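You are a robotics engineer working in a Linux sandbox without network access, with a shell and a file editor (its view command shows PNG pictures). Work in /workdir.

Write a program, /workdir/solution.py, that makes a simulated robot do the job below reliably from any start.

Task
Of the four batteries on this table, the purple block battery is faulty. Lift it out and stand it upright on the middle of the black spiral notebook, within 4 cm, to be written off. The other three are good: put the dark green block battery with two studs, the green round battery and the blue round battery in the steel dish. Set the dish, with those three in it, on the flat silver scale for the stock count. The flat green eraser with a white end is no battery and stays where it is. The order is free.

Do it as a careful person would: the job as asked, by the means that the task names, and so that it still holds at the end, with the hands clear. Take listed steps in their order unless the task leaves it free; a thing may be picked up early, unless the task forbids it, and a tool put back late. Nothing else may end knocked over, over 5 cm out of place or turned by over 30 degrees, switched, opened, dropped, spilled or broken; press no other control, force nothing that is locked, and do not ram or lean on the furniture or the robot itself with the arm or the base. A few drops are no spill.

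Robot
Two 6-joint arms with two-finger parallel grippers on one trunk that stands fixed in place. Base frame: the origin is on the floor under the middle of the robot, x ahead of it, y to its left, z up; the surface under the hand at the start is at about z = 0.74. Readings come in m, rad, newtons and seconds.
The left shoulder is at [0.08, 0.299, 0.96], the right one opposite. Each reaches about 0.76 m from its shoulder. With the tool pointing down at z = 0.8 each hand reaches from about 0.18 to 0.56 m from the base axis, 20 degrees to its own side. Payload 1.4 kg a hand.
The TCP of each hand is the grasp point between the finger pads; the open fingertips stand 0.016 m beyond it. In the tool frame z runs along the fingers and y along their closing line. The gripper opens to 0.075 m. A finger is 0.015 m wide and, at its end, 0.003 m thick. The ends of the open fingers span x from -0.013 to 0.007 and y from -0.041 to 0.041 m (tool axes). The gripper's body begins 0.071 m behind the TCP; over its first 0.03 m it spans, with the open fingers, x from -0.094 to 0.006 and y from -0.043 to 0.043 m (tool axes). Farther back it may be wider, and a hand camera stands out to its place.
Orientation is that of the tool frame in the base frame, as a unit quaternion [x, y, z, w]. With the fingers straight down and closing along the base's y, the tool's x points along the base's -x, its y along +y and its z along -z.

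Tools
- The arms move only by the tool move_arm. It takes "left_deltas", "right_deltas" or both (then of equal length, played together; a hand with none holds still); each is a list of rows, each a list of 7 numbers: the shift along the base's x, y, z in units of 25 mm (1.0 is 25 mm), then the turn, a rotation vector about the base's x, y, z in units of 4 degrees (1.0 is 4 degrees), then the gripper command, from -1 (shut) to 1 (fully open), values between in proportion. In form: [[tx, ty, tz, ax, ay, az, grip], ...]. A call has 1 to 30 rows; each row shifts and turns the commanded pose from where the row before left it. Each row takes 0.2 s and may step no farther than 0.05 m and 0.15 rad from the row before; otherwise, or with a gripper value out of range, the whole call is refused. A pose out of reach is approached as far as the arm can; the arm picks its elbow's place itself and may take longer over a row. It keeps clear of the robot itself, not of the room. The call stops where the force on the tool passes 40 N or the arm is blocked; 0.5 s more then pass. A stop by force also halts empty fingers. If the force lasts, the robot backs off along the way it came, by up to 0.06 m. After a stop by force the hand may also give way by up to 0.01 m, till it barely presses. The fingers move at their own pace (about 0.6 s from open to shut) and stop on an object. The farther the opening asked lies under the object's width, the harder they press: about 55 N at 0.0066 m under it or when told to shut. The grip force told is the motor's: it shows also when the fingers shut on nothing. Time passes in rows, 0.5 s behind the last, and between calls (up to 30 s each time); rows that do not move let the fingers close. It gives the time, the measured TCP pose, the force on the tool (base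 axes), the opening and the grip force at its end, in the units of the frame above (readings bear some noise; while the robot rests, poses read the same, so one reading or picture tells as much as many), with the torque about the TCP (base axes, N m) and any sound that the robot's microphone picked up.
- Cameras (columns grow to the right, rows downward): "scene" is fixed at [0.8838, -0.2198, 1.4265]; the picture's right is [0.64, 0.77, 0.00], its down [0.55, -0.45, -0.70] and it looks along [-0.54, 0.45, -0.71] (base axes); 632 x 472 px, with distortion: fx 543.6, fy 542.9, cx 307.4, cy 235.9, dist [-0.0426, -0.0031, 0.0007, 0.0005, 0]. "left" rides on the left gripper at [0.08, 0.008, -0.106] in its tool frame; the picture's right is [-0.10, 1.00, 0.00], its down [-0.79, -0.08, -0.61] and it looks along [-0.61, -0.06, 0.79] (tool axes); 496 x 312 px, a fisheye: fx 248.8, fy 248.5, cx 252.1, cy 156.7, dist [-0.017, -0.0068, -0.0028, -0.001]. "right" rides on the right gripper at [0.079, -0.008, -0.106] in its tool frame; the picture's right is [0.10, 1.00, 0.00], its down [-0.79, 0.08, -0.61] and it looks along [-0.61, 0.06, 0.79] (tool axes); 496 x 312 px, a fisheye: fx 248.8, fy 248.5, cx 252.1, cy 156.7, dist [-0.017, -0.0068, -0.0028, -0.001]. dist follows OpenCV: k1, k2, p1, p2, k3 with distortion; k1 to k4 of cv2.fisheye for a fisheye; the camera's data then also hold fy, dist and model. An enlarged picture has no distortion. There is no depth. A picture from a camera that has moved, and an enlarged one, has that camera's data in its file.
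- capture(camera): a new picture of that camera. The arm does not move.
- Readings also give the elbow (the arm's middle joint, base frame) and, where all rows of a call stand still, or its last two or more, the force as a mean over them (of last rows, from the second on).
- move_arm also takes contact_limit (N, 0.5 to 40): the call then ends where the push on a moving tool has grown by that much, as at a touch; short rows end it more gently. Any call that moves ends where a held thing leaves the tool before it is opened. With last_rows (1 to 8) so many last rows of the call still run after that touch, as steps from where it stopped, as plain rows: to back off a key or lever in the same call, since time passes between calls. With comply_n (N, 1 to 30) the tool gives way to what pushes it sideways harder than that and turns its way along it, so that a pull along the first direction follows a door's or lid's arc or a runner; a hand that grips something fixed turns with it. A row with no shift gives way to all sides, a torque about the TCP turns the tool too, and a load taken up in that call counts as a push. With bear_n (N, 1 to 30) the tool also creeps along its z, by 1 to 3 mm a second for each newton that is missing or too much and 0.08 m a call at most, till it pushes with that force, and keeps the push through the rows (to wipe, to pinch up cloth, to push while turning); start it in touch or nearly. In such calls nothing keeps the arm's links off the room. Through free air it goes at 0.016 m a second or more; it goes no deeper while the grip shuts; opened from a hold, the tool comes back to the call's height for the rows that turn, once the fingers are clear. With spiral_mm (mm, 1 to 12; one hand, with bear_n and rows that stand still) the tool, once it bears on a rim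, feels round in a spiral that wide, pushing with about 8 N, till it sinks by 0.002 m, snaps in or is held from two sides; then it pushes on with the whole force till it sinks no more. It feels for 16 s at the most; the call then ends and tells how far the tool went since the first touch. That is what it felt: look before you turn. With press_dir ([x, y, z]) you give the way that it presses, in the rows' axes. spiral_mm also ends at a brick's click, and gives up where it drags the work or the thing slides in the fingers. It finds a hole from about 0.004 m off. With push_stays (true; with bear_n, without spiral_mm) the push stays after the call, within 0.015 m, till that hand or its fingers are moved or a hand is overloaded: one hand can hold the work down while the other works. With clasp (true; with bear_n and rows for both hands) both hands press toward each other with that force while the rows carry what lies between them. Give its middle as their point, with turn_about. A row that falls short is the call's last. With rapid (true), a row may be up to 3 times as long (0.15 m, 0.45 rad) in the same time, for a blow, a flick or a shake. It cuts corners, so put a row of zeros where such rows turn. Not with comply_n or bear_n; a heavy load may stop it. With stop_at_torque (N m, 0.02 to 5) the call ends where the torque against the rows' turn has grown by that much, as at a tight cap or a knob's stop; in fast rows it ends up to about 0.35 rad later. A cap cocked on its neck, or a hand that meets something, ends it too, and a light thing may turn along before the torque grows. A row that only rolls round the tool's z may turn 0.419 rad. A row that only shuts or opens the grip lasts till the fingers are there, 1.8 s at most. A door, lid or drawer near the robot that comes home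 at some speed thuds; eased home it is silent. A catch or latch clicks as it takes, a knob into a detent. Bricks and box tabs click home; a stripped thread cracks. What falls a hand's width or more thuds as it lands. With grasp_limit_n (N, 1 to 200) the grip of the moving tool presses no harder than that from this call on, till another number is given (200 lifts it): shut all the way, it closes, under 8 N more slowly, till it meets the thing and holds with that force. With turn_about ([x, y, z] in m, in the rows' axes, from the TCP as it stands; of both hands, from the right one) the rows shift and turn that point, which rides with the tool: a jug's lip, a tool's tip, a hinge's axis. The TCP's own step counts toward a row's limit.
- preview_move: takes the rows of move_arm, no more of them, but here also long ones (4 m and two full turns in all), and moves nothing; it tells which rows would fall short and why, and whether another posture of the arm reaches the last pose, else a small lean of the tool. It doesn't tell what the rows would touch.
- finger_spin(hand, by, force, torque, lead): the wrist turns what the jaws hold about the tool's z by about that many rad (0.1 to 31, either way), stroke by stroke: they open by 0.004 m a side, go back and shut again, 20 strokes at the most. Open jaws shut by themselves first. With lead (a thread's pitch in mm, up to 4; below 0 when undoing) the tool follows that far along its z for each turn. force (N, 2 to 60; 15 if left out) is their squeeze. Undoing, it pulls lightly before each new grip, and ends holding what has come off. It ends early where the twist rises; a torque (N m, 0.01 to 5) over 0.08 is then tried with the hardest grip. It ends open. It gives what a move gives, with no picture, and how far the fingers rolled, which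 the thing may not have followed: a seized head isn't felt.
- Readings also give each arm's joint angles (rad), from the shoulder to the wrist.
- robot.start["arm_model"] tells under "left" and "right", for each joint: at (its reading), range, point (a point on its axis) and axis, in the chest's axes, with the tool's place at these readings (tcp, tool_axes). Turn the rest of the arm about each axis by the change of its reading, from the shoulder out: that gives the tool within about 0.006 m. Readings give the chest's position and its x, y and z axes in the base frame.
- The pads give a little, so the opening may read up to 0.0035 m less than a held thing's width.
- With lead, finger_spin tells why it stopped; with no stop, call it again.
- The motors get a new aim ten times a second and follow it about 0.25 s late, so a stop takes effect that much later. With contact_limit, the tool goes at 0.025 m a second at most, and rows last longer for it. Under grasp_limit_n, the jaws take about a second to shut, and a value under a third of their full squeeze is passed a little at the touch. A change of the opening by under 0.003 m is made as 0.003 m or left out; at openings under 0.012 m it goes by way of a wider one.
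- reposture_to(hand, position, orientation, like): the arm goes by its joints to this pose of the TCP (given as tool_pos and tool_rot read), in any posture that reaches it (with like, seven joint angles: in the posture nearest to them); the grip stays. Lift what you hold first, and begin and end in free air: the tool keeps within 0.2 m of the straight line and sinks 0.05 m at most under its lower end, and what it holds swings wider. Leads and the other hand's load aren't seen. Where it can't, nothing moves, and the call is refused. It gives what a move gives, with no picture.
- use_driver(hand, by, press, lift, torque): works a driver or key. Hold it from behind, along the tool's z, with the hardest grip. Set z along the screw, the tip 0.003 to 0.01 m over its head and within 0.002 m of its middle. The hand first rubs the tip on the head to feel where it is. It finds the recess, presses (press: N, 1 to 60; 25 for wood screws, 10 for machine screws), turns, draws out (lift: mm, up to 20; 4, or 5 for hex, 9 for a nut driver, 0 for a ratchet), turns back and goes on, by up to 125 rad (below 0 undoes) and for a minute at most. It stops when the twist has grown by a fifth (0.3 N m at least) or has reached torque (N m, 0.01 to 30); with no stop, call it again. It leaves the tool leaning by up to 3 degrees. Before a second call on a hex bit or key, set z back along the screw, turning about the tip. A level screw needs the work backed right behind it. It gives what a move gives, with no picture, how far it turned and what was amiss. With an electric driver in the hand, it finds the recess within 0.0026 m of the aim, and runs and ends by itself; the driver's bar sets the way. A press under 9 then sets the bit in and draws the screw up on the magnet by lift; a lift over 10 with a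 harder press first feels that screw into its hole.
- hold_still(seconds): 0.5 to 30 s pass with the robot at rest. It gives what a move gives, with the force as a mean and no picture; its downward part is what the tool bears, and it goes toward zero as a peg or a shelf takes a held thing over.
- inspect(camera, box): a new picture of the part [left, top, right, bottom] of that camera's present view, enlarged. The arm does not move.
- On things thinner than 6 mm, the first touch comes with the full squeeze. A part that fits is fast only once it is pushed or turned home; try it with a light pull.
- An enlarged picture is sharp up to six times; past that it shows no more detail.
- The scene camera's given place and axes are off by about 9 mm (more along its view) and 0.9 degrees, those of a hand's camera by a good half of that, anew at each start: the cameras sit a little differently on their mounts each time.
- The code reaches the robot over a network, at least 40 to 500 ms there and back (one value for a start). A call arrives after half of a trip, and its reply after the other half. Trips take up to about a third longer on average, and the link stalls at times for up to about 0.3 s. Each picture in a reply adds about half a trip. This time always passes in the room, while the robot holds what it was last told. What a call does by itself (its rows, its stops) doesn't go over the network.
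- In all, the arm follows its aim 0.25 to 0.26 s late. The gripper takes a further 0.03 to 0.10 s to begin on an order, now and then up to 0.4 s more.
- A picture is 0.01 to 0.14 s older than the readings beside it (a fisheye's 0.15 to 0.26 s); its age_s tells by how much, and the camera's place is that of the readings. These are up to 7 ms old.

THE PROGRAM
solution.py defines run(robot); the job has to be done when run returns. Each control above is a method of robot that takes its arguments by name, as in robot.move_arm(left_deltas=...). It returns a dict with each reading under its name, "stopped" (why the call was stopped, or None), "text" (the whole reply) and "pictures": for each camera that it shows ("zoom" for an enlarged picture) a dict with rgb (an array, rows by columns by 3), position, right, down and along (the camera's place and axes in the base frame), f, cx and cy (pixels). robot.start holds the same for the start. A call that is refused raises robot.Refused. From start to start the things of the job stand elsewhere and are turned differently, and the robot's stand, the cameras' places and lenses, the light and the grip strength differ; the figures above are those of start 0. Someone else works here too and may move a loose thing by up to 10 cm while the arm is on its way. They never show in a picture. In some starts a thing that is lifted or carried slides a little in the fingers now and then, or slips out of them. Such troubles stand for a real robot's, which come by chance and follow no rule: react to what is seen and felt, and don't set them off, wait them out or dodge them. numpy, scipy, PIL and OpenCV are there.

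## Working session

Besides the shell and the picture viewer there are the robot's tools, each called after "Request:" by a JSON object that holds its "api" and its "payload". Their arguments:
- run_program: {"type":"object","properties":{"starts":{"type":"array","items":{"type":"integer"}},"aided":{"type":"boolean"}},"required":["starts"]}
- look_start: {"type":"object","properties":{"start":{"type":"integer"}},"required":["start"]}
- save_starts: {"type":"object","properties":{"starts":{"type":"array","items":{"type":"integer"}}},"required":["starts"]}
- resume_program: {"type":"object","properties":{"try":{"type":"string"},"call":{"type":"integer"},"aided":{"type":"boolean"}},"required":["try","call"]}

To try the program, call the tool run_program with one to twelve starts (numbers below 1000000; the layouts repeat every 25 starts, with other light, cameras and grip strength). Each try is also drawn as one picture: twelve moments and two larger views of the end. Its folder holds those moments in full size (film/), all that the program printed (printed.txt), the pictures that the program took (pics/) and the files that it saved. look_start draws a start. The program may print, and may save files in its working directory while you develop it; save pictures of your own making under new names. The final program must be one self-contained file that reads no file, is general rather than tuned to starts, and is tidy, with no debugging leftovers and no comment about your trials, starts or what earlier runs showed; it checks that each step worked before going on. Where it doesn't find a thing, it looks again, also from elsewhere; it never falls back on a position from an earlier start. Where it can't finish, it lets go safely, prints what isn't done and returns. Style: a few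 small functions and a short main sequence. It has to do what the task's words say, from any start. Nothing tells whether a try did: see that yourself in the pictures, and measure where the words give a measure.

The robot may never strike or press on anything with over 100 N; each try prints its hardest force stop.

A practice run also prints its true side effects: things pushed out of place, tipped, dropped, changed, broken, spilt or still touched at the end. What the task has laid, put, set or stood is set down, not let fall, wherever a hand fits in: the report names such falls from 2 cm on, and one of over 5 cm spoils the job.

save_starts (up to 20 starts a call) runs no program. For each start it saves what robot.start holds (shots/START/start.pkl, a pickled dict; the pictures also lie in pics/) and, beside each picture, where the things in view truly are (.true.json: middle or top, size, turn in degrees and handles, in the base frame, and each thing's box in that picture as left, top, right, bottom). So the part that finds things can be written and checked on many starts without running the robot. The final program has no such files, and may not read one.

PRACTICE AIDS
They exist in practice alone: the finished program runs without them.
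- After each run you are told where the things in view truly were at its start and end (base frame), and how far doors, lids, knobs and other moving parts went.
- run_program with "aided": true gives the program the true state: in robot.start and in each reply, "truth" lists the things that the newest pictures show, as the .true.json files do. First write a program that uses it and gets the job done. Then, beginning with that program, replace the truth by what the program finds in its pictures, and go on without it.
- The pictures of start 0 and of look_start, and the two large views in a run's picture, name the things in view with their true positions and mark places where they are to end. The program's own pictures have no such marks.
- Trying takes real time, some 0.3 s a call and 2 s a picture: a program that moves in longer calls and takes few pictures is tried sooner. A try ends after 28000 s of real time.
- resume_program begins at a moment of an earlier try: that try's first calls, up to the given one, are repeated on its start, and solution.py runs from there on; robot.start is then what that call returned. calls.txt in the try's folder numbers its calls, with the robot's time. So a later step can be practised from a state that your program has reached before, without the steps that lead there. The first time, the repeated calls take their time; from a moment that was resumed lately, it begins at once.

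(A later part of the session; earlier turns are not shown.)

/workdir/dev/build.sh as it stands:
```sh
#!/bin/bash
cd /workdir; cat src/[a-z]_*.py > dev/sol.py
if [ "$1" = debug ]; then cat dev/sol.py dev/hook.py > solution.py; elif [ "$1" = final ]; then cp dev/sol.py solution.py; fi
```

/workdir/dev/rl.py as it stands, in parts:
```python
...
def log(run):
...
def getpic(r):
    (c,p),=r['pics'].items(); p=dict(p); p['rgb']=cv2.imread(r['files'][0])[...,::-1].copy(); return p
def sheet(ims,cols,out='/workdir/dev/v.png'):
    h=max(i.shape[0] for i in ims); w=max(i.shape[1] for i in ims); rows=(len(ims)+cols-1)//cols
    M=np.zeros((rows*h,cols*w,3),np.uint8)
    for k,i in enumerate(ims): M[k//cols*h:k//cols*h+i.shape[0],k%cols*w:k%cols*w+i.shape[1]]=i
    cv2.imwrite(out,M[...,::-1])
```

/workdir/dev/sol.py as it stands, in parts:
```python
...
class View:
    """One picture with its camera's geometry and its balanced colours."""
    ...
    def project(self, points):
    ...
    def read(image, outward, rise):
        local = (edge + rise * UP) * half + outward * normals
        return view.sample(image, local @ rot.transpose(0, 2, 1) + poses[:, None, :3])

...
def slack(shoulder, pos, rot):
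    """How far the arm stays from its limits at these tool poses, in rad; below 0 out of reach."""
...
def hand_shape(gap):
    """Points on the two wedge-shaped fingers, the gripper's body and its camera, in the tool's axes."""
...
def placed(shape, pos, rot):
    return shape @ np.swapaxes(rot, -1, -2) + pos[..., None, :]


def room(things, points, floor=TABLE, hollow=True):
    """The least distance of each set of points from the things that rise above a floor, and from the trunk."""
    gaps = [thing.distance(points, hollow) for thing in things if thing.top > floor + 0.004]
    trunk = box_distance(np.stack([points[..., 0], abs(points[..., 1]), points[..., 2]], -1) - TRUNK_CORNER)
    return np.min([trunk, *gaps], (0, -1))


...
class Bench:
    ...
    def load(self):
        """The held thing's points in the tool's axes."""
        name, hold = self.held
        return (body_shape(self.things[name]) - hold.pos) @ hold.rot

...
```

```bash
cd /workdir; cat dev/ed.py dev/rl.py dev/t_show.py dev/tr.sh dev/common.py dev/t_plan.py dev/t_big.py dev/t_zoom.py; ls runs/008_start3 runs/008_start3/pics | head -40
```

```text
def sub(p,a,b,n=1):
    s=open(p).read(); assert a in s,(p,a); open(p,'w').write(s.replace(a,b) if n==0 else s.replace(a,b,n))
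def cut(p,a,b,new):
    s=open(p).read(); i=s.index(a); j=s.index(b,i) if b else len(s); open(p,'w').write(s[:i]+new+s[j:])
A,B,C,D,E,F=['/workdir/src/'+n for n in('a_things.py','b_seeing.py','c_planning.py','d_arms.py','e_finding.py','f_job.py')]
H='/workdir/dev/hook.py'
"""Helpers to look at a logged run."""
import sys,glob,json,pickle,numpy as np,cv2
import sol as S
np.set_printoptions(precision=4,suppress=True,linewidth=200)
def rundir(n): return glob.glob(f"/workdir/runs/{n}" if "_" in str(n) else f"/workdir/runs/{int(n):03d}_*")[0]
def pic(run,name):
    f=glob.glob(f'{rundir(run)}/pics/{name}*.png')[0]; j=json.load(open(f[:-4]+'.json'))
    j['rgb']=cv2.imread(f)[...,::-1].copy(); return j
def log(run):
    L=pickle.load(open(rundir(run)+'/log.pkl','rb')); files=sorted(f for f in glob.glob(rundir(run)+'/pics/*.png') if '/000_' not in f); k=0; out=[]
    for name,kw,r,pics in L:
        r=dict(r)
        if pics:
            r['files']=[]
            for c in pics: r['files'].append(files[k]); k+=1
            r['pics']=pics
        out.append((name,kw,r))
    return out
def getpic(r):
    (c,p),=r['pics'].items(); p=dict(p); p['rgb']=cv2.imread(r['files'][0])[...,::-1].copy(); return p
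def sheet(ims,cols,out='/workdir/dev/v.png'):
    h=max(i.shape[0] for i in ims); w=max(i.shape[1] for i in ims); rows=(len(ims)+cols-1)//cols
    M=np.zeros((rows*h,cols*w,3),np.uint8)
    for k,i in enumerate(ims): M[k//cols*h:k//cols*h+i.shape[0],k%cols*w:k%cols*w+i.shape[1]]=i
    cv2.imwrite(out,M[...,::-1])
"""t_show.py run call call ...: pictures with colour masks."""
from rl import *
run=sys.argv[1]; L=log(run); ims=[]
gains={c:S.white_balance(pic(run,'000_'+c)) for c in('scene','left','right')}; print(gains)
for i in map(int,sys.argv[2:]):
    n,k,r=L[i-1]; p=getpic(r); v=S.View(p,gains[k['camera']]); im=p['rgb'].copy()
    for c,col in(('green',(255,0,0)),('blue',(255,255,0)),('purple',(0,255,0))):
        cv2.drawContours(im,cv2.findContours(v.mask(c),cv2.RETR_LIST,cv2.CHAIN_APPROX_NONE)[0],-1,col,1)
    cv2.putText(im,str(i),(3,15),0,.5,(255,0,0),1); ims.append(im)
sheet(ims,3)
#!/bin/bash
# tr.sh run from_pattern nlines
f=/workdir/runs/$1/trace.txt; [ -f $f ] || f=/workdir/runs/$1/printed.txt
awk -v pat="$2" '$0 ~ pat {f=1} f' $f | grep -v "inspect" | awk '/^SURVEY/{print; s=1; next} s&&/^      [a-z]/{next} {s=0; print}' | awk '/seen by scene/{s=1; next} s&&/^      [a-z]/{next} {s=0; print}' | head -n $3 | cut -c1-${4:-190}
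import pickle,json,numpy as np,cv2
from scipy.spatial.transform import Rotation as Rot
from scipy.optimize import least_squares
def load(s): return pickle.load(open(f'/workdir/shots/{s}/start.pkl','rb'))
def truth(s,c='scene'): return json.load(open(f'/workdir/shots/{s}/pics/000_{c}.true.json'))['things']
def camR(p):
    R=np.array([p['right'],p['down'],p['along']],float).T
    u,_,v=np.linalg.svd(R); return u@v
def project(p,P,R=None,pos=None):
    R=camR(p) if R is None else R; pos=np.array(p['position']) if pos is None else pos
    c=(np.asarray(P)-pos)@R
    m=p.get('model')
    if m=='fisheye':
        r=np.hypot(c[...,0],c[...,1]); t=np.arctan2(r,c[...,2]); k=p['dist']
        td=t*(1+k[0]*t**2+k[1]*t**4+k[2]*t**6+k[3]*t**8)
        xy=c[...,:2]*(td/np.maximum(r,1e-9))[...,None]
    else:
        xy=c[...,:2]/c[...,2:]
        if m:
            k1,k2,p1,p2,k3=p['dist']; x,y=xy[...,0],xy[...,1]; r2=x*x+y*y
            g=1+k1*r2+k2*r2**2+k3*r2**3
            xy=np.stack([x*g+2*p1*x*y+p2*(r2+2*x*x),y*g+p1*(r2+2*y*y)+2*p2*x*y],-1)
    return xy*[p['f'],p.get('fy',p['f'])]+[p['cx'],p['cy']]
def model_pts(t):
    n=t['name']; s=np.array(t['size']); a=np.linspace(0,2*np.pi,48,endpoint=False)
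    if n=='aa battery':
        P=np.vstack([np.c_[np.full(48,x),.0072*np.cos(a),.0072*np.sin(a)] for x in(-.025,.0245)])
    elif 'dish' in n:
        P=np.vstack([np.c_[r*np.cos(a),r*np.sin(a),np.full(48,z)] for r,z in((.074,.021),(.062,-.021))])
    else:
        if 'nine' in n: s=np.array([.026,.017,.045])
        g=np.array([[x,y,z] for x in(-1,1) for y in(-1,1) for z in(-1,1)])*s/2
        if 'nine' in n: g[:,2]-=.0015
        if n=='bench scale':
            r=.018; g=np.vstack([np.c_[np.sign(np.cos(a+.01))*(s[0]/2-r)+r*np.cos(a),np.sign(np.sin(a+.01))*(s[1]/2-r)+r*np.sin(a),np.full(48,z)] for z in(-.005,.009)])
        t2=np.linspace(0,1,9)[:,None,None,None]
        P=g if len(g)>8 else (g[:,None]*t2+g[None]*(1-t2)).reshape(-1,3)
    return Rot.from_euler('z',t['yaw'],degrees=True).apply(P)+t['centre']
def fit_boxes(p,things):
    things=[t for t in things if 'size' in t and 'centre' in t and 'box' in t]
    M=[model_pts(t) for t in things]; R0=camR(p); p0=np.array(p['position'])
    def res(x):
        R=Rot.from_rotvec(x[:3]).as_matrix()@R0; out=[]
        for t,P in zip(things,M):
            uv=project(p,P,R,p0+x[3:]); b=np.array(t['box'],float)+[-.5,-.5,-.5,-.5]
            out+=list(np.r_[uv.min(0),uv.max(0)]-b)
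        return np.r_[out,x[:3]/.2,x[3:]/.03]
    x=least_squares(res,np.zeros(6),loss='soft_l1',f_scale=2,x_scale=.01).x
    s=least_squares(res,x,loss='cauchy',f_scale=.7,x_scale=.01)
    return s.x,np.median(abs(s.fun[:-6]))
from common import *
import sol as S, time, sys
np.set_printoptions(precision=3,suppress=True,linewidth=200)
NM={'notebook':S.NOTEBOOK,'bench scale':S.SCALE,'steel parts dish':S.DISH,'purple nine volt battery':S.PURPLE,'green nine volt battery':S.GREEN_BLOCK,'eraser':S.ERASER}
def true_things(T):
    out={}; cells=list(S.CELLS)
    for t in T:
        n=cells.pop() if t['name']=='aa battery' else NM.get(t['name'])
        if n:
            yaw=0 if n==S.SCALE else np.radians(t['yaw']); p=np.array(t['centre']); p[2]=S.TABLE+S.HALF[n][2]
            out[n]=S.Thing(n,p,S.turn(S.UP,yaw))
    return out
class R: pass
if __name__=='__main__':
  for s in range(int(sys.argv[1]),int(sys.argv[2])):
    r=R(); r.start=load(s); arms=S.Arms(r); th=true_things(truth(s)); line=f'{s:2d}'
    for n in S.GOAL:
        t0=time.time()
        plan=S.choose(arms,th,n)
        if not plan: line+=' | FAIL '+n; continue
        hold,spot,goal=plan
        t=th[n]; pos,rot=hold.at(t.pos,t.rot); p2,r2=hold.at(spot.pos,spot.rot); sh=arms.shoulder(hold.hand)
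        rm=S.room([o for o in th.values() if o is not t],S.placed(S.hand_shape(hold.gap),pos,rot))
        rm2=S.room(S.others(th,n),S.placed(S.hand_shape(S.release_gap(t,hold.width)),p2,r2),spot.bottom)
        line+=f' | {hold.hand[0]}{"" if goal else " RELAY"} ln{np.degrees(np.arccos(min(1,-rot[2,2]))):2.0f} w{hold.width*1e3:.0f}+{(hold.gap-hold.width)*1e3:.0f} sl{S.slack(sh,pos,rot):.2f}/{S.slack(sh,p2,r2):.2f} rm{rm*1e3:.0f}/{rm2*1e3:.0f} c{spot.match:.1f} {time.time()-t0:.0f}s'
        th=S.moved(th,spot)
    print(line,flush=True)
from common import *
import sol as S, time, sys
np.set_printoptions(precision=1,suppress=True,linewidth=200)
NM={'notebook':S.NOTEBOOK,'bench scale':S.SCALE,'steel parts dish':S.DISH}
for s in range(int(sys.argv[1]),int(sys.argv[2])):
    p=dict(load(s)['pictures']['scene']); T=truth(s); x,e=fit_boxes(p,T)
    R=Rot.from_rotvec(x[:3]).as_matrix()@camR(p); p['position']=p['position']+x[3:]; p['right'],p['down'],p['along']=R.T
    v=S.View(p,S.white_balance(p)); line=f'{s:2d}'; t0=time.time()
    for t in T:
        if t['name'] in NM:
            n=NM[t['name']]; f=S.fit_big(v,n,S.WORK_MIDDLE+S.UP*S.HALF[n],S.WORK_REACH,(1e-4,1e-3))
            if n==S.SCALE: f=S.facing(v,f,None)
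            yaw=np.degrees(np.arctan2(f.rot[1,0],f.rot[0,0]))
            dy=yaw if n==S.SCALE else (yaw-t['yaw']+90)%180-90
            line+=f' | {n[:5]} {f.match:.2f} {(f.pos-t["centre"])[:2]*1000}'+(f' {dy:.0f}' if n!=S.DISH else '')
    print(line,'%.1fs'%(time.time()-t0))
from rl import *
L=log(5); g=S.white_balance(pic(5,'000_scene')); gl=S.white_balance(pic(5,'000_left')); ims=[]
for k,gg,col,place,cam in((7,g,'blue',(.383,.12,.755),'scene'),(5,g,'green',(.39,.307,.755),'scene'),(6,g,'green',(.349,.026,.755),'scene'),(4,g,'green',(.294,.2,.76),'scene'),(79,gl,'green',(.389,.318,.735),'left'),(227,gl,'green',(.295,.198,.755),'left')):
    p=getpic(L[k-1][2]); v=S.View(p,gg); fits=sorted(S.readings_of(v,col,np.array(place),{},cam),key=lambda f:-f.match); best={}
    for f in fits: best.setdefault((f.name,round(abs(f.rot[2,2]))),f)
    print(k,[(n,round(f.match,2)) for n,f in best.items()],fits[0].pos)
    im=p['rgb'].copy(); f=fits[0]
    for q in v.project(S.silhouette(v,f.name,f.pos,f.rot)): cv2.circle(im,tuple((q+.5).astype(int)),1,(255,0,0),-1)
    c=v.project(f.pos).astype(int); ims.append(cv2.resize(im[max(0,c[1]-110):c[1]+110,c[0]-110:c[0]+110],(400,400)))
sheet(ims,3)
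runs/008_start3:
calls.txt
film
film.png
log.pkl
pics
printed.txt
solution.py

runs/008_start3/pics:
000_left.json
000_left.png
000_right.json
000_right.png
000_scene.json
000_scene.png
004_scene.json
004_scene.png
005_zoom.json
005_zoom.png
006_zoom.json
006_zoom.png
007_zoom.json
007_zoom.png
008_zoom.json
008_zoom.png
009_zoom.json
009_zoom.png
012_right.json
012_right.png
013_zoom.json
013_zoom.png
014_zoom.json
014_zoom.png
015_zoom.json
015_zoom.png
018_scene.json
018_scene.png
019_zoom.json
019_zoom.png
```

```bash
cd /workdir; python3 -c "
import pickle,numpy as np
s=pickle.load(open('shots/0/start.pkl','rb'))
np.set_printoptions(precision=4,suppress=True)
for h in ('left','right'):
    print(h)
    for k,v in s['arm_model'][h].items(): print(k,v)
print([k for k in s])
"; nproc
```

```text
left
at [0.04625, -0.07453, 0.0, 1.78006, 1.43885, 1.57708, 0.03787]
range [[-2.58309, 3.01942], [-1.53589, 2.05949], [0.0, 0.0], [0.03491, 3.05433], [-1.53589, 1.53589], [0.03491, 3.10669], [-2.05949, 2.05949]]
point [[0.06, 0.3, -0.0409], [0.08, 0.299, 0.0], [0.08, 0.299, 0.0], [0.0603, 0.3, 0.2633], [0.3109, 0.2884, 0.2898], [0.3502, 0.2866, 0.2157], [0.3106, 0.2886, 0.1805]]
axis [[0.0, 0.0, -1.0], [0.0463, 0.9989, 0.0], [0.0, 0.0, 0.0], [0.0463, 0.9989, 0.0], [0.0463, 0.9989, 0.0], [0.9989, -0.0463, -0.0029], [0.0026, -0.0064, 1.0]]
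slides [False, False, False, False, False, False, False]
tcp [0.2663, 0.2898, 0.0496]
tool_axes [[-1.0, 0.0085, 0.0026], [0.0085, 0.9999, 0.0064], [-0.0026, 0.0064, -1.0]]
right
at [0.93288, 0.62884, 0.0, 1.01805, 1.48458, 1.57551, 0.92817]
range [[-2.58309, 3.01942], [-1.53589, 2.05949], [0.0, 0.0], [0.03491, 3.05433], [-1.53589, 1.53589], [0.03491, 3.10669], [-2.05949, 2.05949]]
point [[0.06, -0.3, -0.0409], [0.0719, -0.2839, 0.0], [0.0719, -0.2839, 0.0], [0.1644, -0.1592, 0.2135], [0.3126, 0.0407, 0.2547], [0.3366, 0.073, 0.1811], [0.3134, 0.0415, 0.1454]]
axis [[0.0, 0.0, 1.0], [-0.8033, 0.5956, 0.0], [0.0, 0.0, 0.0], [-0.8033, 0.5956, 0.0], [-0.8033, 0.5956, 0.0], [-0.5955, -0.8033, -0.01], [0.0097, 0.0053, -0.9999]]
slides [False, False, False, False, False, False, False]
tcp [0.2707, 0.042, 0.014]
tool_axes [[-0.9999, -0.0047, -0.0098], [-0.0047, 1.0, 0.0052], [0.0097, 0.0053, -0.9999]]
['stopped', 'text', 'clock', 'left_tool_pos', 'left_tool_rot', 'left_force', 'left_wrist_torque', 'left_finger_gap', 'left_finger_force', 'left_joint angles', 'left_elbow', 'right_tool_pos', 'right_tool_rot', 'right_force', 'right_wrist_torque', 'right_finger_gap', 'right_finger_force', 'right_joint angles', 'right_elbow', 'chest position', 'chest axes', 'pictures', 'arm_model']
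2
```

```bash
cd /workdir/dev; cat > /tmp/a.py <<'E'
import sys; sys.path.insert(0,'/workdir/dev')
from rl import *
for run in ['008_start4','008_start0','008_start3','008_start12','008_start16','008_start19','006_start2','006_start3']:
  L=log(run); c=0
  for i,(n,k,r) in enumerate(L):
    if 'out of reach' in r['text']:
        c+=1
        h='left' if 'left_deltas' in k else 'right'
        if c<6:
          print(run,i+1,h,r[h+'_tool_pos'],r[h+'_tool_rot'],r[h+'_joint angles'],r[h+'_elbow'],[(a,b) for a,b in r.items() if 'reach' in a])
  print(run,c)
E
python3 /tmp/a.py; grep -n "PLAN" ../runs/008_start4/printed.txt | head -20 | cut -c1-220
```

```text
008_start4 63 right [0.3006, -0.2612, 0.7932] [0.072, 0.975, -0.016, 0.209] [0.199, 0.021, 0.0, 2.66, 0.061, 1.71, 0.318] [0.085, -0.295, 1.224] [('right hand out of reach, approached as far as the arm can', "row 12 (row 12: the arm would meet the robot's body; short by 0.005 m and 0.0 rad)")]
008_start4 64 right [0.3005, -0.2612, 0.7932] [0.072, 0.975, -0.016, 0.209] [0.199, 0.021, 0.0, 2.66, 0.061, 1.71, 0.318] [0.085, -0.295, 1.224] [('right hand out of reach, approached as far as the arm can', "row 1 (row 1: the arm would meet the robot's body; short by 0.003 m and 0.0 rad)")]
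008_start4 65 right [0.3005, -0.2613, 0.7932] [0.072, 0.975, -0.016, 0.208] [0.199, 0.021, 0.0, 2.66, 0.061, 1.71, 0.318] [0.085, -0.295, 1.224] [('right hand out of reach, approached as far as the arm can', "row 1 (row 1: the arm would meet the robot's body; short by 0.004 m and 0.0 rad)")]
008_start4 66 right [0.3004, -0.2613, 0.7932] [0.072, 0.975, -0.016, 0.208] [0.199, 0.021, 0.0, 2.66, 0.061, 1.71, 0.318] [0.085, -0.295, 1.224] [('right hand out of reach, approached as far as the arm can', "row 1 (row 1: the arm would meet the robot's body; short by 0.004 m and 0.0 rad)")]
008_start4 67 right [0.3004, -0.2613, 0.7931] [0.072, 0.975, -0.016, 0.208] [0.199, 0.021, 0.0, 2.66, 0.061, 1.71, 0.318] [0.085, -0.295, 1.224] [('right hand out of reach, approached as far as the arm can', "row 1 (row 1: the arm would meet the robot's body; short by 0.004 m and 0.0 rad)")]
008_start4 32
008_start0 0
008_start3 0
008_start12 66 left [0.6559, 0.0289, 0.7913] [0.215, 0.885, -0.096, 0.402] [0.419, 1.171, 0.0, 0.963, 0.154, 1.531, -0.038] [0.3001, 0.193, 1.0631] [('left hand out of reach, approached as far as the arm can', "row 1 (row 1: the arm can't take that pose from this posture; short by 0.0 m and 0.052 rad)")]
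008_start12 1
008_start16 96 right [0.3938, 0.2082, 0.7987] [-0.472, 0.818, 0.161, 0.287] [0.984, 1.07, 0.0, 1.033, 0.37, 1.538, -0.052] [0.1991, -0.09, 1.0869] [('right hand out of reach, approached as far as the arm can', "row 1 (row 1: the arm can't take that pose from this posture; short by 0.0 m and 0.07 rad)")]
008_start16 1
008_start19 258 right [0.4256, -0.1921, 0.7937] [-0.581, 0.803, -0.101, 0.081] [0.445, 0.565, 0.0, 1.909, 0.468, 1.74, -0.826] [0.206, -0.231, 1.1831] [('right hand out of reach, approached as far as the arm can', "row 1 (row 1: the arm can't take that pose from this posture; short by 0.0 m and 0.052 rad)")]
008_start19 290 right [0.4188, -0.1975, 0.7909] [-0.604, 0.786, -0.107, 0.078] [0.445, 0.543, 0.0, 1.967, 0.431, 1.745, -0.881] [0.2011, -0.2331, 1.186] [('right hand out of reach, approached as far as the arm can', "row 1 (row 1: the arm can't take that pose from this posture; short by 0.0 m and 0.052 rad)")]
008_start19 361 right [0.4218, -0.1999, 0.7933] [-0.602, 0.788, -0.107, 0.076] [0.438, 0.543, 0.0, 1.953, 0.447, 1.747, -0.885] [0.202, -0.234, 1.186] [('right hand out of reach, approached as far as the arm can', "row 1 (row 1: the arm can't take that pose from this posture; short by 0.0 m and 0.07 rad)")]
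008_start19 3
006_start2 0
006_start3 0
25:PLAN purple block battery left pos [ 0.383  -0.0127  0.775 ] z [ 0.11 -0.18 -0.98] y [0.85 0.52 0.  ] gap 0.049 -> [0.5188 0.11   0.7881] z [ 0.18 -0.1  -0.98] y [0.5  0.87 0.  ] notebook cost 0.5 0.1s
35:PLAN purple block battery left pos [ 0.3831 -0.0127  0.775 ] z [ 0.09 -0.19 -0.98] y [0.89 0.45 0.  ] gap 0.049 -> [0.5188 0.11   0.7881] z [ 0.18 -0.1  -0.98] y [0.5  0.87 0.  ] notebook cost 0.5 0.1s
86:PLAN blue round battery right pos [ 0.3044 -0.2847  0.7588] z [-0.26  0.02 -0.97] y [0.08 1.   0.  ] gap 0.036 -> [ 0.5842 -0.1509  0.7733] z [ 0.17 -0.2  -0.97] y [-0.76 -0.65  0.  ] dish cost 5.6 0.1s
141:PLAN blue round battery right pos [ 0.2991 -0.2843  0.759 ] z [ 0.41 -0.03 -0.91] y [0.08 1.   0.  ] gap 0.046 -> [ 0.583  -0.1163  0.7735] z [ 0.31  0.26 -0.91] y [-0.65  0.76  0.  ] dish cost 5.9 0.1s
151:PLAN blue round battery right pos [ 0.2991 -0.2841  0.759 ] z [ 0.4  -0.06 -0.91] y [0.15 0.99 0.  ] gap 0.036 -> [ 0.5944 -0.1589  0.7735] z [ 0.4  -0.06 -0.91] y [0.15 0.99 0.  ] dish cost 6.5 0.1s
217:PLAN blue round battery right pos [ 0.2992 -0.2842  0.7591] z [ 0.41 -0.03 -0.91] y [0.08 1.   0.  ] gap 0.046 -> [ 0.583  -0.1163  0.7735] z [ 0.31  0.26 -0.91] y [-0.65  0.76  0.  ] dish cost 5.8 0.1s
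249:PLAN blue round battery right pos [ 0.2993 -0.2842  0.7591] z [ 0.41 -0.03 -0.91] y [0.08 1.   0.  ] gap 0.046 -> [ 0.583  -0.1164  0.7735] z [ 0.31  0.26 -0.91] y [-0.65  0.76  0.  ] dish cost 5.8 0.1s
259:PLAN blue round battery right pos [ 0.2993 -0.2841  0.7591] z [ 0.4  -0.04 -0.91] y [0.11 0.99 0.  ] gap 0.046 -> [ 0.5829 -0.1163  0.7735] z [ 0.32  0.26 -0.91] y [-0.63  0.78  0.  ] dish cost 6.1 0.1s
292:PLAN blue round battery right pos [ 0.3043 -0.2849  0.7587] z [-0.26  0.02 -0.97] y [0.08 1.   0.  ] gap 0.036 -> [ 0.5785 -0.1283  0.7733] z [ 0.02  0.26 -0.97] y [ 1.   -0.08  0.  ] dish cost 6.0 0.1s
302:PLAN blue round battery right pos [ 0.299  -0.2842  0.7589] z [ 0.4  -0.06 -0.91] y [0.14 0.99 0.  ] gap 0.046 -> [ 0.5945 -0.1588  0.7735] z [ 0.4  -0.06 -0.91] y [0.14 0.99 0.  ] dish cost 6.5 0.1s
312:PLAN blue round battery right pos [ 0.299  -0.2842  0.7589] z [ 0.4  -0.06 -0.91] y [0.15 0.99 0.  ] gap 0.046 -> [ 0.5945 -0.1588  0.7735] z [ 0.4  -0.06 -0.91] y [0.15 0.99 0.  ] dish cost 5.8 0.1s
361:PLAN blue round battery right pos [ 0.2991 -0.2843  0.759 ] z [ 0.41 -0.03 -0.91] y [0.08 1.   0.  ] gap 0.046 -> [ 0.5833 -0.116   0.7735] z [ 0.31  0.26 -0.91] y [-0.65  0.76  0.  ] dish cost 5.8 0.1s
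393:PLAN blue round battery right pos [ 0.299  -0.2844  0.759 ] z [ 0.41 -0.03 -0.91] y [0.08 1.   0.  ] gap 0.046 -> [ 0.583  -0.1163  0.7735] z [ 0.31  0.26 -0.91] y [-0.65  0.76  0.  ] dish cost 5.8 0.1s
425:PLAN green round battery right pos [ 0.4064 -0.0669  0.7593] z [ 0.39  0.11 -0.91] y [-0.27  0.96  0.  ] gap 0.046 -> [ 0.6015 -0.1603  0.7735] z [ 0.41  0.01 -0.91] y [-0.02  1.    0.  ] dish cost 2.0 0.1s
433:PLAN green round battery right pos [ 0.4064 -0.0667  0.7593] z [ 0.4   0.09 -0.91] y [-0.21  0.98  0.  ] gap 0.046 -> [ 0.5832 -0.1163  0.7735] z [ 0.3   0.27 -0.91] y [-0.67  0.74  0.  ] dish cost 1.7 0.1s
510:PLAN green block battery right pos [ 0.3165 -0.3398  0.7756] z [ 0.28  0.3  -0.91] y [-0.73  0.68  0.  ] gap 0.049 -> [ 0.5946 -0.1604  0.7895] z [ 0.39  0.12 -0.91] y [-0.29  0.96  0.  ] dish cost 4.9 0.1s
521:PLAN green block battery right pos [ 0.3163 -0.3397  0.7756] z [ 0.29  0.28 -0.91] y [-0.7   0.71  0.  ] gap 0.049 -> [ 0.5946 -0.1603  0.7895] z [ 0.39  0.1  -0.91] y [-0.25  0.97  0.  ] dish cost 5.4 0.1s
580:PLAN dish right pos [ 0.5472 -0.1752  0.7771] z [ 0.2   0.14 -0.97] y [0.78 0.57 0.24] gap 0.035 -> [ 0.4864 -0.361   0.7951] z [ 0.24  0.03 -0.97] y [0.96 0.1  0.24] scale cost 0.4 0.5s
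590:PLAN dish right pos [ 0.5472 -0.1752  0.7771] z [ 0.2   0.14 -0.97] y [0.78 0.57 0.24] gap 0.035 -> [ 0.4864 -0.361   0.7951] z [ 0.24  0.03 -0.97] y [0.96 0.1  0.24] scale cost 0.6 0.3s
```

```bash
cd /workdir; grep -l preview runs/*/calls.txt; cat dev/beam.py | head -30; cat dev/exphead.py | head -30; cat > solution.py <<'E'
import numpy as np, pickle
from scipy.spatial.transform import Rotation as R
DOWN=np.diag([-1.,1,-1])
def run(robot):
    out=[]
    rng=np.random.default_rng(1)
    for hand,sy in (('left',.3),('right',-.3)):
        p0=np.array(robot.start[hand+'_tool_pos']); r0=R.from_quat(robot.start[hand+'_tool_rot']).as_matrix()
        for i in range(150):
            pos=np.array([rng.uniform(.24,.36), np.sign(sy)*rng.uniform(-.05,.45), .76])
            head=np.arctan2(pos[1]-sy,pos[0]-.06)
            yaw=head+rng.uniform(-1.6,1.6); lean=np.radians(rng.choice([-15,0,12,24,35]))
            rot=R.from_rotvec([0,0,yaw]).as_matrix()@DOWN@R.from_rotvec([0,-lean,0]).as_matrix()
            top=pos+[0,0,.145]
            rows=[[*((top-p0)/.025),*(R.from_matrix(rot@r0.T).as_rotvec(degrees=True)/4),1]]+[[0,0,-.2,0,0,0,1]]*29
            try:
                r=robot.preview_move(**{hand+'_deltas':rows})
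            except robot.Refused as e:
                r={'text':'REFUSED '+str(e)}
            out.append((hand,pos,rot,r))
            if i<3 and hand=='left': print({k:v for k,v in r.items()})
    pickle.dump(out,open('prev.pkl','wb'))
E
```

```text
runs/003_start0/calls.txt
runs/004_start8/calls.txt
from common import *
np.set_printoptions(precision=4,suppress=True,linewidth=200)
ims=[]
for s in (1,4,8,14,19,24):
    p=load(s)['pictures']['scene']; x,e=fit_boxes(p,truth(s)); R=Rot.from_rotvec(x[:3]).as_matrix()@camR(p); pos=np.array(p['position'])+x[3:]
    im=np.clip(255*(p['rgb']/255.)**.6,0,255).astype(np.uint8).copy()
    for z in(.86,.79):
        P=np.array([[-.05,.44,z],[.155,.44,z],[.155,-.44,z],[-.05,-.44,z]])
        cv2.polylines(im,[project(p,P,R,pos).round().astype(np.int32)],False,(255,0,0),1)
    ims.append(im[:340])
cv2.imwrite('v.png',np.vstack([np.hstack(ims[:3]),np.hstack(ims[3:])])[...,::-1])
for s in (0,7,13,22,35):
  for h in('left','right'):
    m=load(s)['arm_model'][h]; P=np.array(m['point']); A=np.array(m['axis']); T=np.array(m['tool_axes'])
    W=P[6]+A[6]*((P[5]-P[6])@A[6]); pl=lambda v:v-A[1]*(v@A[1])
    f=pl(P[4]-P[3])
    print(P[0],np.linalg.norm((P[1]-P[0])[:2]),P[1][2],np.linalg.norm(pl(P[3]-P[1])),np.linalg.norm(f),np.linalg.norm(W-P[4]),T@(m['tcp']-W),T.T@(m['tcp']-W),np.arccos(f[2]/np.linalg.norm(f))-m['at'][1]-m['at'][3])
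import time, pickle, numpy as np
from scipy.spatial.transform import Rotation as Rot
DOWN=Rot.from_quat([0,1,0,0])
class X:
    def __init__(s,robot):
        s.robot=robot; s.log=[]; s.r=robot.start; s.grip={'left':1,'right':1}
    def call(s,name,show=None,**k):
        try: r=getattr(s.robot,name)(**k)
        except s.robot.Refused as e:
            print('REFUSED',name,e); return None
        if 'clock' in r: s.r=r
        s.log.append((name,k,r,s.r))
        if show: print(len(s.log),name,{a:b for a,b in k.items() if 'deltas' not in a},r['clock'],r[show+'_tool_pos'],r[show+'_tool_rot'],'F',r[show+'_force'],'gap',r[show+'_finger_gap'],r[show+'_finger_force'],r['stopped'])
        return r
    def pose(s,h): return np.array(s.r[h+'_tool_pos']),Rot.from_quat(s.r[h+'_tool_rot'])
    def rows(s,h,p,R,step=.04,g=None):
        p0,R0=s.pose(h); d=np.array(p)-p0; w=((R or R0)*R0.inv()).as_rotvec()
        n=int(max(np.linalg.norm(d)/step,np.linalg.norm(w)/.14))+1
        if g is not None: s.grip[h]=g
        return [[*(d/n/.025),*(np.degrees(w/n)/4),s.grip[h]]]*n
    def go(s,h,p,R=None,step=.04,g=None,**k):
        return s.call('move_arm',show=h,**{h+'_deltas':s.rows(h,p,R,step,g)},**k)
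    def rel(s,h,d,n=1,g=None,**k):
        if g is not None: s.grip[h]=g
        return s.call('move_arm',show=h,**{h+'_deltas':[[*(np.array(d)/n/.025),0,0,0,s.grip[h]]]*n},**k)
    def zoom(s,cam,P,rad):
        p=s.robot.start['pictures'][cam]
        c=(np.array(P)-p['position'])@np.array([p['right'],p['down'],p['along']]).T
        u=c[:2]/c[2]*p['f']+[p['cx'],p['cy']]; r=rad*p['f']/c[2]; H,W=p['rgb'].shape[:2]
        return s.call('inspect',camera=cam,box=[int(max(0,u[0]-r)),int(max(0,u[1]-r)),int(min(W,u[0]+r)),int(min(H,u[1]+r))])
```

Request:
{"api": "run_program", "payload": {"starts": [0], "aided": true}}

```text
start 0: the program ran to its end; ended at 26 s after 300 calls; force stops 0; side effects: none; picture: runs/009_start0/film.png
truly, at the start (base frame, m): purple nine volt battery middle [0.462, 0.253, 0.764], turned -7.0 degrees; notebook middle [0.5, 0.481, 0.746], turned 11.0 degrees; green nine volt battery middle [0.293, 0.202, 0.764], turned 11.0 degrees; steel parts dish middle [0.585, 0.214, 0.761], turned 91.0 degrees; aa battery middle [0.39, 0.315, 0.747], turned -119.0 degrees; aa battery middle [0.383, 0.12, 0.747], turned 127.0 degrees; bench scale pan top [0.548, 0.038, 0.758], turned -90.0 degrees; eraser middle [0.35, 0.018, 0.746], turned -90.0 degrees; bench scale tare button middle [0.444, -0.017, 0.759], slid to -0.0 (shut 0.0, open 0.002); bench scale middle [0.53, 0.038, 0.749], turned -90.0 degrees
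truly, at the end (base frame, m): purple nine volt battery middle [0.462, 0.253, 0.764], turned -7.0 degrees; notebook middle [0.5, 0.481, 0.746], turned 11.0 degrees; green nine volt battery middle [0.293, 0.202, 0.764], turned 11.0 degrees; steel parts dish middle [0.585, 0.214, 0.761], turned 91.0 degrees; aa battery middle [0.39, 0.315, 0.747], turned -119.0 degrees; aa battery middle [0.383, 0.12, 0.747], turned 127.0 degrees; bench scale pan top [0.548, 0.038, 0.758], turned -90.0 degrees; eraser middle [0.35, 0.018, 0.746], turned -90.0 degrees; bench scale tare button middle [0.444, -0.017, 0.759], slid to -0.0 (shut 0.0, open 0.002); bench scale middle [0.53, 0.038, 0.749], turned -90.0 degrees
truly, parts that move: bench scale tare button slides from 0 (shut) to 2 (open) mm: -0 at the start, -0 to -0 on the way, -0 at the end
.761], 'size': [0.15, 0.146, 0.042], 'yaw': 91.0, 'tilt': 0, 'foot_top_z': [0.74, 0.782]}, {'name': 'aa battery', 'centre': [0.39, 0.315, 0.747], 'size': [0.05, 0.014, 0.015], 'yaw': -119.0, 'tilt': 0, 'foot_top_z': [0.74, 0.754]}, {'name': 'aa battery', 'centre': [0.383, 0.12, 0.747], 'size': [0.05, 0.014, 0.015], 'yaw': 127.0, 'tilt': 0, 'foot_top_z': [0.74, 0.754]}, {'name': 'bench scale pan', 'top': [0.548, 0.038, 0.758], 'size': [0.146, 0.14], 'yaw': -90.0}, {'name': 'eraser', 'centre': [0.35, 0.018, 0.746], 'size': [0.062, 0.022, 0.012], 'yaw': -90.0, 'tilt': 0, 'foot_top_z': [0.74, 0.752]}, {'name': 'bench scale tare button', 'centre': [0.444, -0.017, 0.759], 'handles': [[0.444, -0.017, 0.761]], 'moves': 'slides', 'axis': [0.0, 0.0, -1.0], 'now': -0.0, 'shut_open': [0.0, 0.002]}, {'name': 'bench scale', 'centre': [0.53, 0.038, 0.749], 'size': [0.17, 0.22, 0.018], 'yaw': -90.0, 'tilt': 0, 'foot_top_z': [0.74, 0.758]}], 'pictures':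 {}}
{'stopped': None, 'text': 'every row is in reach', 'every row is in reach': '', 'truth': [{'name': 'purple nine volt battery', 'centre': [0.462, 0.253, 0.764], 'size': [0.026, 0.017, 0.048], 'yaw': -7.0, 'tilt': 0, 'foot_top_z': [0.74, 0.788]}, {'name': 'notebook', 'centre': [0.5, 0.481, 0.746], 'size': [0.155, 0.21, 0.013], 'yaw': 11.0, 'tilt': 0, 'foot_top_z': [0.74, 0.753]}, {'name': 'green nine volt battery', 'centre': [0.293, 0.202, 0.764], 'size': [0.026, 0.017, 0.048], 'yaw': 11.0, 'tilt': 0, 'foot_top_z': [0.74, 0.788]}, {'name': 'steel parts dish', 'centre': [0.585, 0.214, 0.761], 'size': [0.15, 0.146, 0.042], 'yaw': 91.0, 'tilt': 0, 'foot_top_z': [0.74, 0.782]}, {'name': 'aa battery', 'centre': [0.39, 0.315, 0.747], 'size': [0.05, 0.014, 0.015], 'yaw': -119.0, 'tilt': 0, 'foot_top_z': [0.74, 0.754]}, {'name': 'aa battery', 'centre': [0.383, 0.12, 0.747], 'size': [0.05, 0.014, 0.015], 'yaw': 127.0, 'tilt': 0, 'foot_top_z': [0.74, 0.754]}, {'name': 'bench scale pan', 'top': [0.548, 0.038, 0.758], 'size': [0.146, 0.14], 'yaw': -90.0}, {'name': 'eraser', 'centre': [0.35, 0.018, 0.746], 'size': [0.062, 0.022, 0.012], 'yaw': -90.0, 'tilt': 0, 'foot_top_z': [0.74, 0.752]}, {'name': 'bench scale tare button', 'centre': [0.444, -0.017, 0.759], 'handles': [[0.444, -0.017, 0.761]], 'moves': 'slides', 'axis': [0.0, 0.0, -1.0], 'now': -0.0, 'shut_open': [0.0, 0.002]}, {'name': 'bench scale', 'centre': [0.53, 0.038, 0.749], 'size': [0.17, 0.22, 0.018], 'yaw': -90.0, 'tilt': 0, 'foot_top_z': [0.74, 0.758]}], 'pictures': {}}
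```

```bash
cd /workdir/dev; cat > /tmp/a.py <<'E'
import sys,re; sys.path.insert(0,'/workdir/dev')
from rl import *
out=pickle.load(open('/workdir/runs/009_start0/prev.pkl','rb'))
import collections
print(collections.Counter(re.sub(r'[\d.]+','N',o[3]['text'])[:170] for o in out).most_common(8))
n=0
for h,pos,rot,r in out:
    if 'body' in r['text'] and n<2: print({k:v for k,v in r.items() if k not in('truth',)}); n+=1
for h,pos,rot,r in out:
    m=re.findall(r'rows? (\d+)[^;]*?body',r['text'])
    sh=np.array([.06,.3 if h=='left' else -.3,.96])
    if m:
        k=int(m[0]); p=pos+[0,0,.145-.005*(k-1)]
        cam=p+rot@[.08,0,-.106]
        pts=S.placed(S.hand_shape(.075),p,rot)
        print(h,k,'tcp',p,'lean %.0f'%np.degrees(np.arccos(min(1,-rot[2,2]))),'cam',cam,'room %.3f slack %.2f'%(S.room([],pts),S.slack(sh,p,rot)))
E
python3 /tmp/a.py | cut -c1-600 | head -70
```

```text
[('every row is in reach', 197), ('left hand would fall short: row N, N, N, N, N, N, N, N, N, N, N, N, N, N, N, N, N, N, N, N, N, N, N, N, N, N, N, N, N, N (row N: the arm would meet the other arm; short b', 64), ("left hand would fall short: row N, N, N, N, N, N, N, N, N, N, N, N, N (row N: the arm would meet the robot's body; short by N m and N rad; no clear posture reaches the la", 5), ("right hand would fall short: row N, N, N, N, N, N, N, N, N, N, N, N, N (row N: the arm would meet the robot's body; short by N m and N rad; no clear posture reaches the l", 5), ("right hand would fall short
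{'stopped': None, 'text': "left hand would fall short: row 25, 26, 27, 28, 29, 30 (row 25: the arm would meet the robot's body; short by 0.005 m and 0.0 rad; no clear posture reaches the last pose from here; it does with the tool turned by [-0.192, 0.192, 0.0] rad about the base axes)", 'left hand would fall short': "row 25, 26, 27, 28, 29, 30 (row 25: the arm would meet the robot's body; short by 0.005 m and 0.0 rad; no clear posture reaches the last pose from here; it does with the tool turned by [-0.192, 0.192, 0.0] rad about the base axes)", 'pictures': {}}
{'stopped': None, 'text': "left hand would fall short: row 23, 24, 25, 26, 27, 28, 29, 30 (row 23: the arm would meet the robot's body; short by 0.003 m and 0.0 rad; no clear posture reaches the last pose from here; it does with the tool turned by [-0.122, 0.175, -0.157] rad about the base axes)", 'left hand would fall short': "row 23, 24, 25, 26, 27, 28, 29, 30 (row 23: the arm would meet the robot's body; short by 0.003 m and 0.0 rad; no clear posture reaches the last pose from here; it does with the tool turned by [-0.122, 0.175, -0.157] rad about the base axes)", 'pictures': {}}
left 25 tcp [0.2709 0.3316 0.785 ] lean 24 cam [0.1885 0.2497 0.8493] room 0.004 slack 0.09
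left 23 tcp [0.2549 0.3168 0.795 ] lean 35 cam [0.1777 0.4168 0.8359] room -0.007 slack 0.06
left 18 tcp [0.2743 0.3241 0.82  ] lean 35 cam [0.1482 0.3331 0.8609] room -0.012 slack -0.05
left 25 tcp [0.2745 0.3414 0.785 ] lean 24 cam [0.179  0.4075 0.8493] room 0.001 slack 0.14
left 28 tcp [0.249  0.4314 0.77  ] lean 12 cam [0.1747 0.3641 0.8571] room -0.004 slack 0.30
left 28 tcp [0.2624 0.2873 0.77  ] lean 12 cam [0.1635 0.271  0.8571] room -0.008 slack 0.19
left 30 tcp [0.2573 0.3087 0.76  ] lean 12 cam [0.1788 0.3711 0.8471] room 0.001 slack 0.16
left 20 tcp [0.3175 0.4235 0.81  ] lean 35 cam [0.1912 0.4279 0.8509] room 0.012 slack 0.22
left 24 tcp [0.2733 0.4063 0.79  ] lean 24 cam [0.172  0.3495 0.8543] room -0.003 slack 0.15
left 24 tcp [0.2861 0.4437 0.79  ] lean 24 cam [0.174  0.4132 0.8543] room 0.002 slack 0.27
left 18 tcp [0.2589 0.3286 0.82  ] lean 35 cam [0.1455 0.3844 0.8609] room -0.012 slack -0.01
left 18 tcp [0.2563 0.3459 0.82  ] lean 35 cam [0.1674 0.2561 0.8609] room -0.008 slack -0.02
left 18 tcp [0.2792 0.3085 0.82  ] lean 35 cam [0.1707 0.3731 0.8609] room -0.003 slack 0.04
left 18 tcp [0.2566 0.1621 0.82  ] lean 35 cam [0.1457 0.2227 0.8609] room -0.012 slack 0.03
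right 1 tcp [ 0.2663 -0.2497  0.905 ] lean 35 cam [ 0.147  -0.2912  0.9459] room 0.073 slack 0.03
right 28 tcp [ 0.2559 -0.1916  0.77  ] lean 12 cam [ 0.1558 -0.1967  0.8571] room -0.011 slack 0.27
right 23 tcp [0.2442 0.032  0.795 ] lean 24 cam [0.1369 0.0764 0.8593] room -0.011 slack 0.48
right 24 tcp [ 0.2782 -0.3192  0.79  ] lean 24 cam [ 0.1766 -0.2629  0.8543] room 0.002 slack 0.10
right 18 tcp [ 0.2533 -0.1727  0.82  ] lean 35 cam [ 0.154  -0.0946  0.8609] room -0.012 slack 0.33
right 15 tcp [ 0.2412 -0.1135  0.835 ] lean 15 cam [ 0.2697 -0.1544  0.9581] room 0.001 slack 0.67
right 19 tcp [ 0.2876 -0.0554  0.815 ] lean 35 cam [ 0.182  -0.1246  0.8559] room 0.003 slack 0.38
right 28 tcp [ 0.2464 -0.3694  0.77  ] lean 12 cam [ 0.1547 -0.41    0.8571] room -0.011 slack 0.18
right 28 tcp [ 0.2441 -0.0405  0.77  ] lean 12 cam [ 0.1476 -0.0677  0.8571] room -0.011 slack 0.69
right 18 tcp [ 0.2719 -0.0463  0.82  ] lean 35 cam [ 0.1582 -0.1014  0.8609] room -0.012 slack 0.40
right 29 tcp [ 0.2661 -0.1147  0.765 ] lean 12 cam [ 0.1765 -0.0696  0.8521] room 0.000 slack 0.51
right 25 tcp [ 0.2783 -0.3811  0.785 ] lean 24 cam [ 0.1861 -0.3105  0.8493] room 0.002 slack 0.13
right 18 tcp [ 0.2801 -0.1815  0.82  ] lean 35 cam [ 0.1654 -0.2345  0.8609] room -0.007 slack 0.06
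right 23 tcp [ 0.2766 -0.2641  0.795 ] lean 24 cam [ 0.1664 -0.2274  0.8593] room -0.006 slack 0.11
right 23 tcp [ 0.2742 -0.4272  0.795 ] lean 24 cam [ 0.1581 -0.4233  0.8593] room -0.009 slack 0.23
right 16 tcp [ 0.2475 -0.1358  0.83  ] lean 15 cam [ 0.2629 -0.1832  0.9531] room 0.002 slack 0.70
right 18 tcp [ 0.268  -0.1516  0.82  ] lean 35 cam [ 0.1423 -0.139   0.8609] room -0.012 slack 0.20
right 23 tcp [ 0.2463 -0.261   0.795 ] lean 24 cam [ 0.1516 -0.3283  0.8593] room -0.011 slack 0.00
right 18 tcp [ 0.2825 -0.1583  0.82  ] lean 35 cam [ 0.1576 -0.1771  0.8609] room -0.010 slack 0.15
```

```bash
cd /workdir/dev; bash build.sh debug; cat > /tmp/a.py <<'E'
import sys,re; sys.path.insert(0,'/workdir/dev')
from rl import *
ims=[]
for run in ['008_start0','008_start3','008_start4','008_start12','008_start16','008_start19']:
    txt=open(f'/workdir/runs/{run}/printed.txt').read().split('\n')
    L=log(run); last=None
    for i,l in enumerate(txt):
        m=re.match(r"\s+#(\d+) capture \{'camera': 'scene'",l)
        if m: last=int(m.group(1))
        if l.startswith('AIM scale'):
            print(run,last,l[:200]); 
            im=getpic(L[last-1][2])['rgb'].copy(); cv2.putText(im,f'{run} {last}',(3,15),0,.5,(255,0,0),1); ims.append(im); break
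sheet(ims,3)
E
python3 /tmp/a.py
```

```text
008_start0 177 AIM scale [ 0.5267 -0.0005  0.749 ] yaw -1 m 0.27 was [0.5274 0.0339 0.749 ] -> dish [ 0.5447 -0.0006  0.779 ] yaw 30 m 0.20
008_start3 209 AIM scale [ 0.5111 -0.3332  0.749 ] yaw -1 m 0.65 was [ 0.5111 -0.3332  0.749 ] -> dish [ 0.5291 -0.3334  0.779 ] yaw 15 m 0.20
008_start4 296 AIM scale [ 0.5387 -0.3546  0.749 ] yaw 1 m 0.43 was [ 0.5388 -0.3537  0.749 ] -> dish [ 0.5567 -0.3545  0.779 ] yaw -30 m 0.09
008_start12 105 AIM scale [ 0.605  -0.2638  0.749 ] yaw 1 m 0.22 was [ 0.5792 -0.2411  0.749 ] -> dish [ 0.623  -0.2635  0.779 ] yaw -15 m 1.67
008_start16 270 AIM scale [ 0.4308 -0.2711  0.749 ] yaw 0 m 0.27 was [ 0.3985 -0.2713  0.749 ] -> dish [ 0.4488 -0.2709  0.779 ] yaw -30 m 0.09
008_start19 185 AIM scale [ 0.4687 -0.2141  0.749 ] yaw 0 m 0.29 was [ 0.4353 -0.2136  0.749 ] -> dish [ 0.4867 -0.2141  0.779 ] yaw -0 m 0.09
```

View /workdir/dev/v.png

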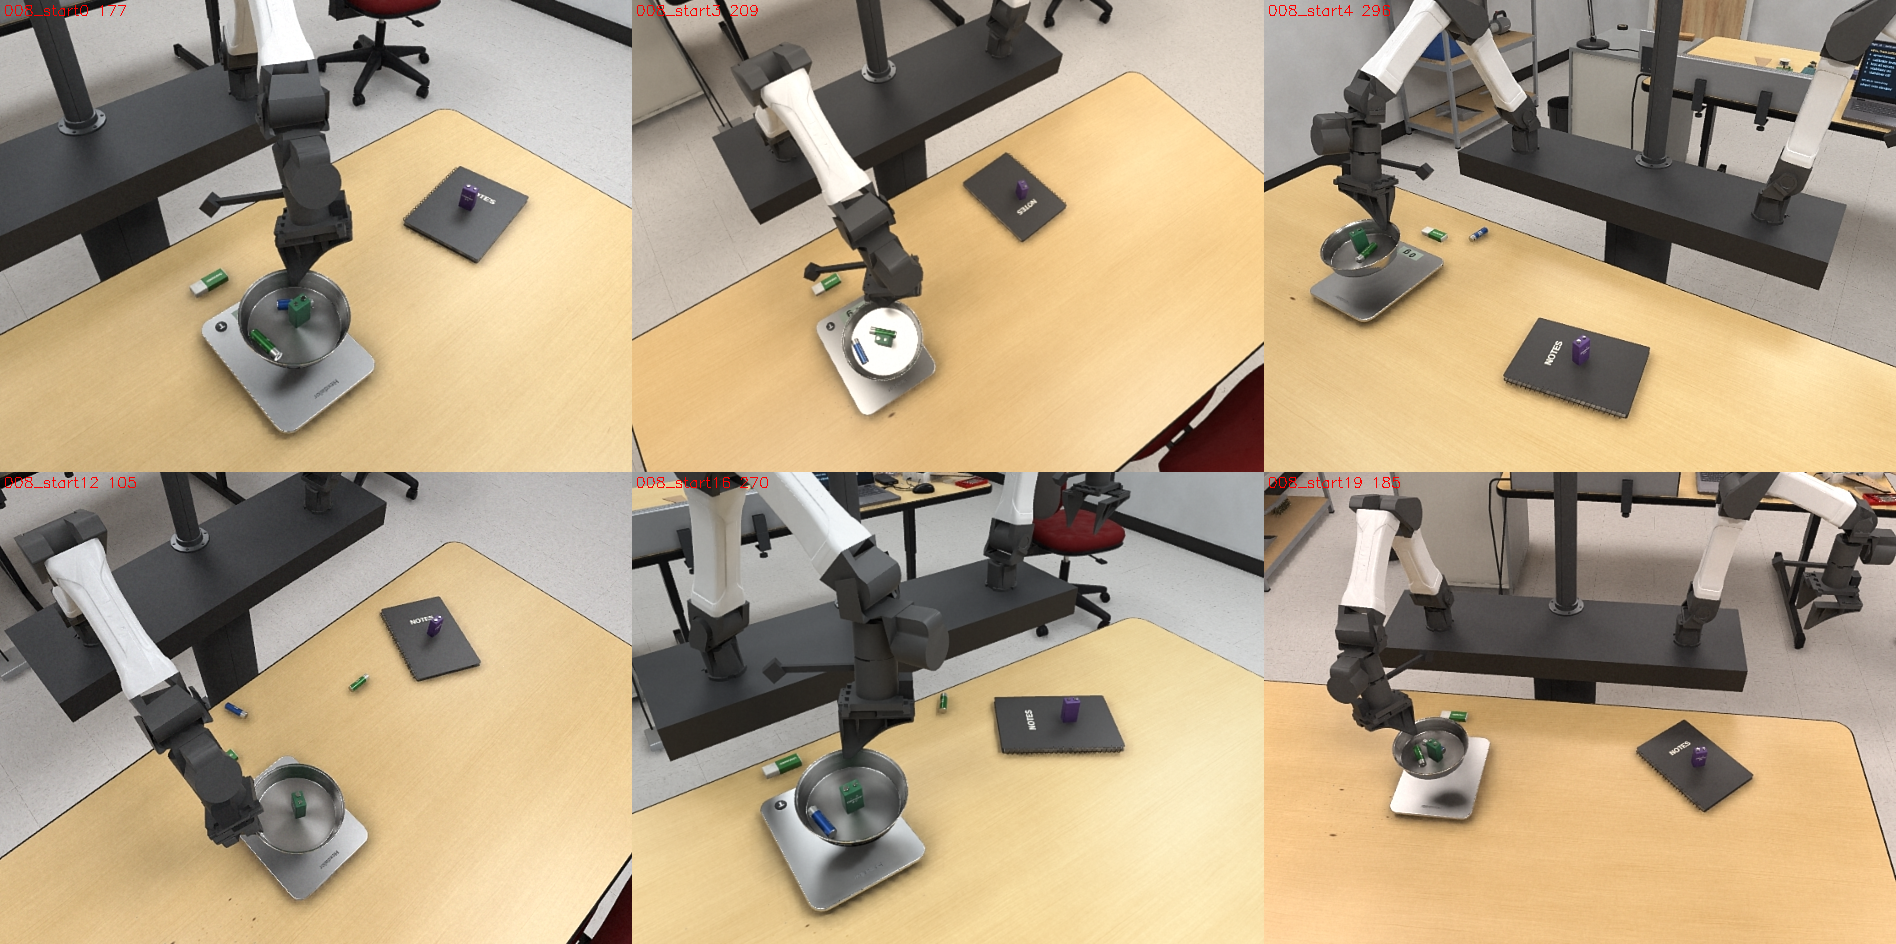

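```bash
cd /workdir/dev; cat > /tmp/a.py <<'E'
import sys,re; sys.path.insert(0,'/workdir/dev')
from rl import *
ims=[]
for run in ['008_start0','008_start3','008_start4','008_start12','008_start16','008_start19']:
    txt=open(f'/workdir/runs/{run}/printed.txt').read().split('\n')
    L=log(run); seen=False
    for i,l in enumerate(txt):
        if l.startswith('AIM scale'): seen=True
        m=re.match(r"\s+#(\d+) capture \{'camera': 'scene'",l)
        if m and seen:
            k=int(m.group(1)); p=getpic(L[k-1][2]); v=S.View(p)
            T={t['name']:t for t in L[k-1][2]['truth']}; c=np.array(T['steel parts dish']['centre']); print(run,k,c,T['bench scale pan']['top'])
            u=v.project(c).astype(int); im=np.pad(p['rgb'],((120,120),(120,120),(0,0)))[u[1]+10:u[1]+230,u[0]+10:u[0]+230]
            im=cv2.resize(im,None,fx=2.5,fy=2.5,interpolation=cv2.INTER_CUBIC)
            cv2.putText(im,f'{run} {k}',(3,15),0,.5,(255,0,0),1); ims.append(im); break
sheet(ims,3)
E
python3 /tmp/a.py
```

```text
008_start0 189 [0.552 0.007 0.779] [0.548, 0.038, 0.758]
008_start3 219 [ 0.549 -0.337  0.779] [0.548, -0.353, 0.758]
008_start4 307 [ 0.556 -0.344  0.779] [0.548, -0.334, 0.758]
008_start12 117 [ 0.625 -0.272  0.779] [0.598, -0.246, 0.758]
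008_start16 280 [ 0.448 -0.237  0.779] [0.415, -0.26, 0.758]
008_start19 195 [ 0.494 -0.22   0.779] [0.461, -0.21, 0.758]
```

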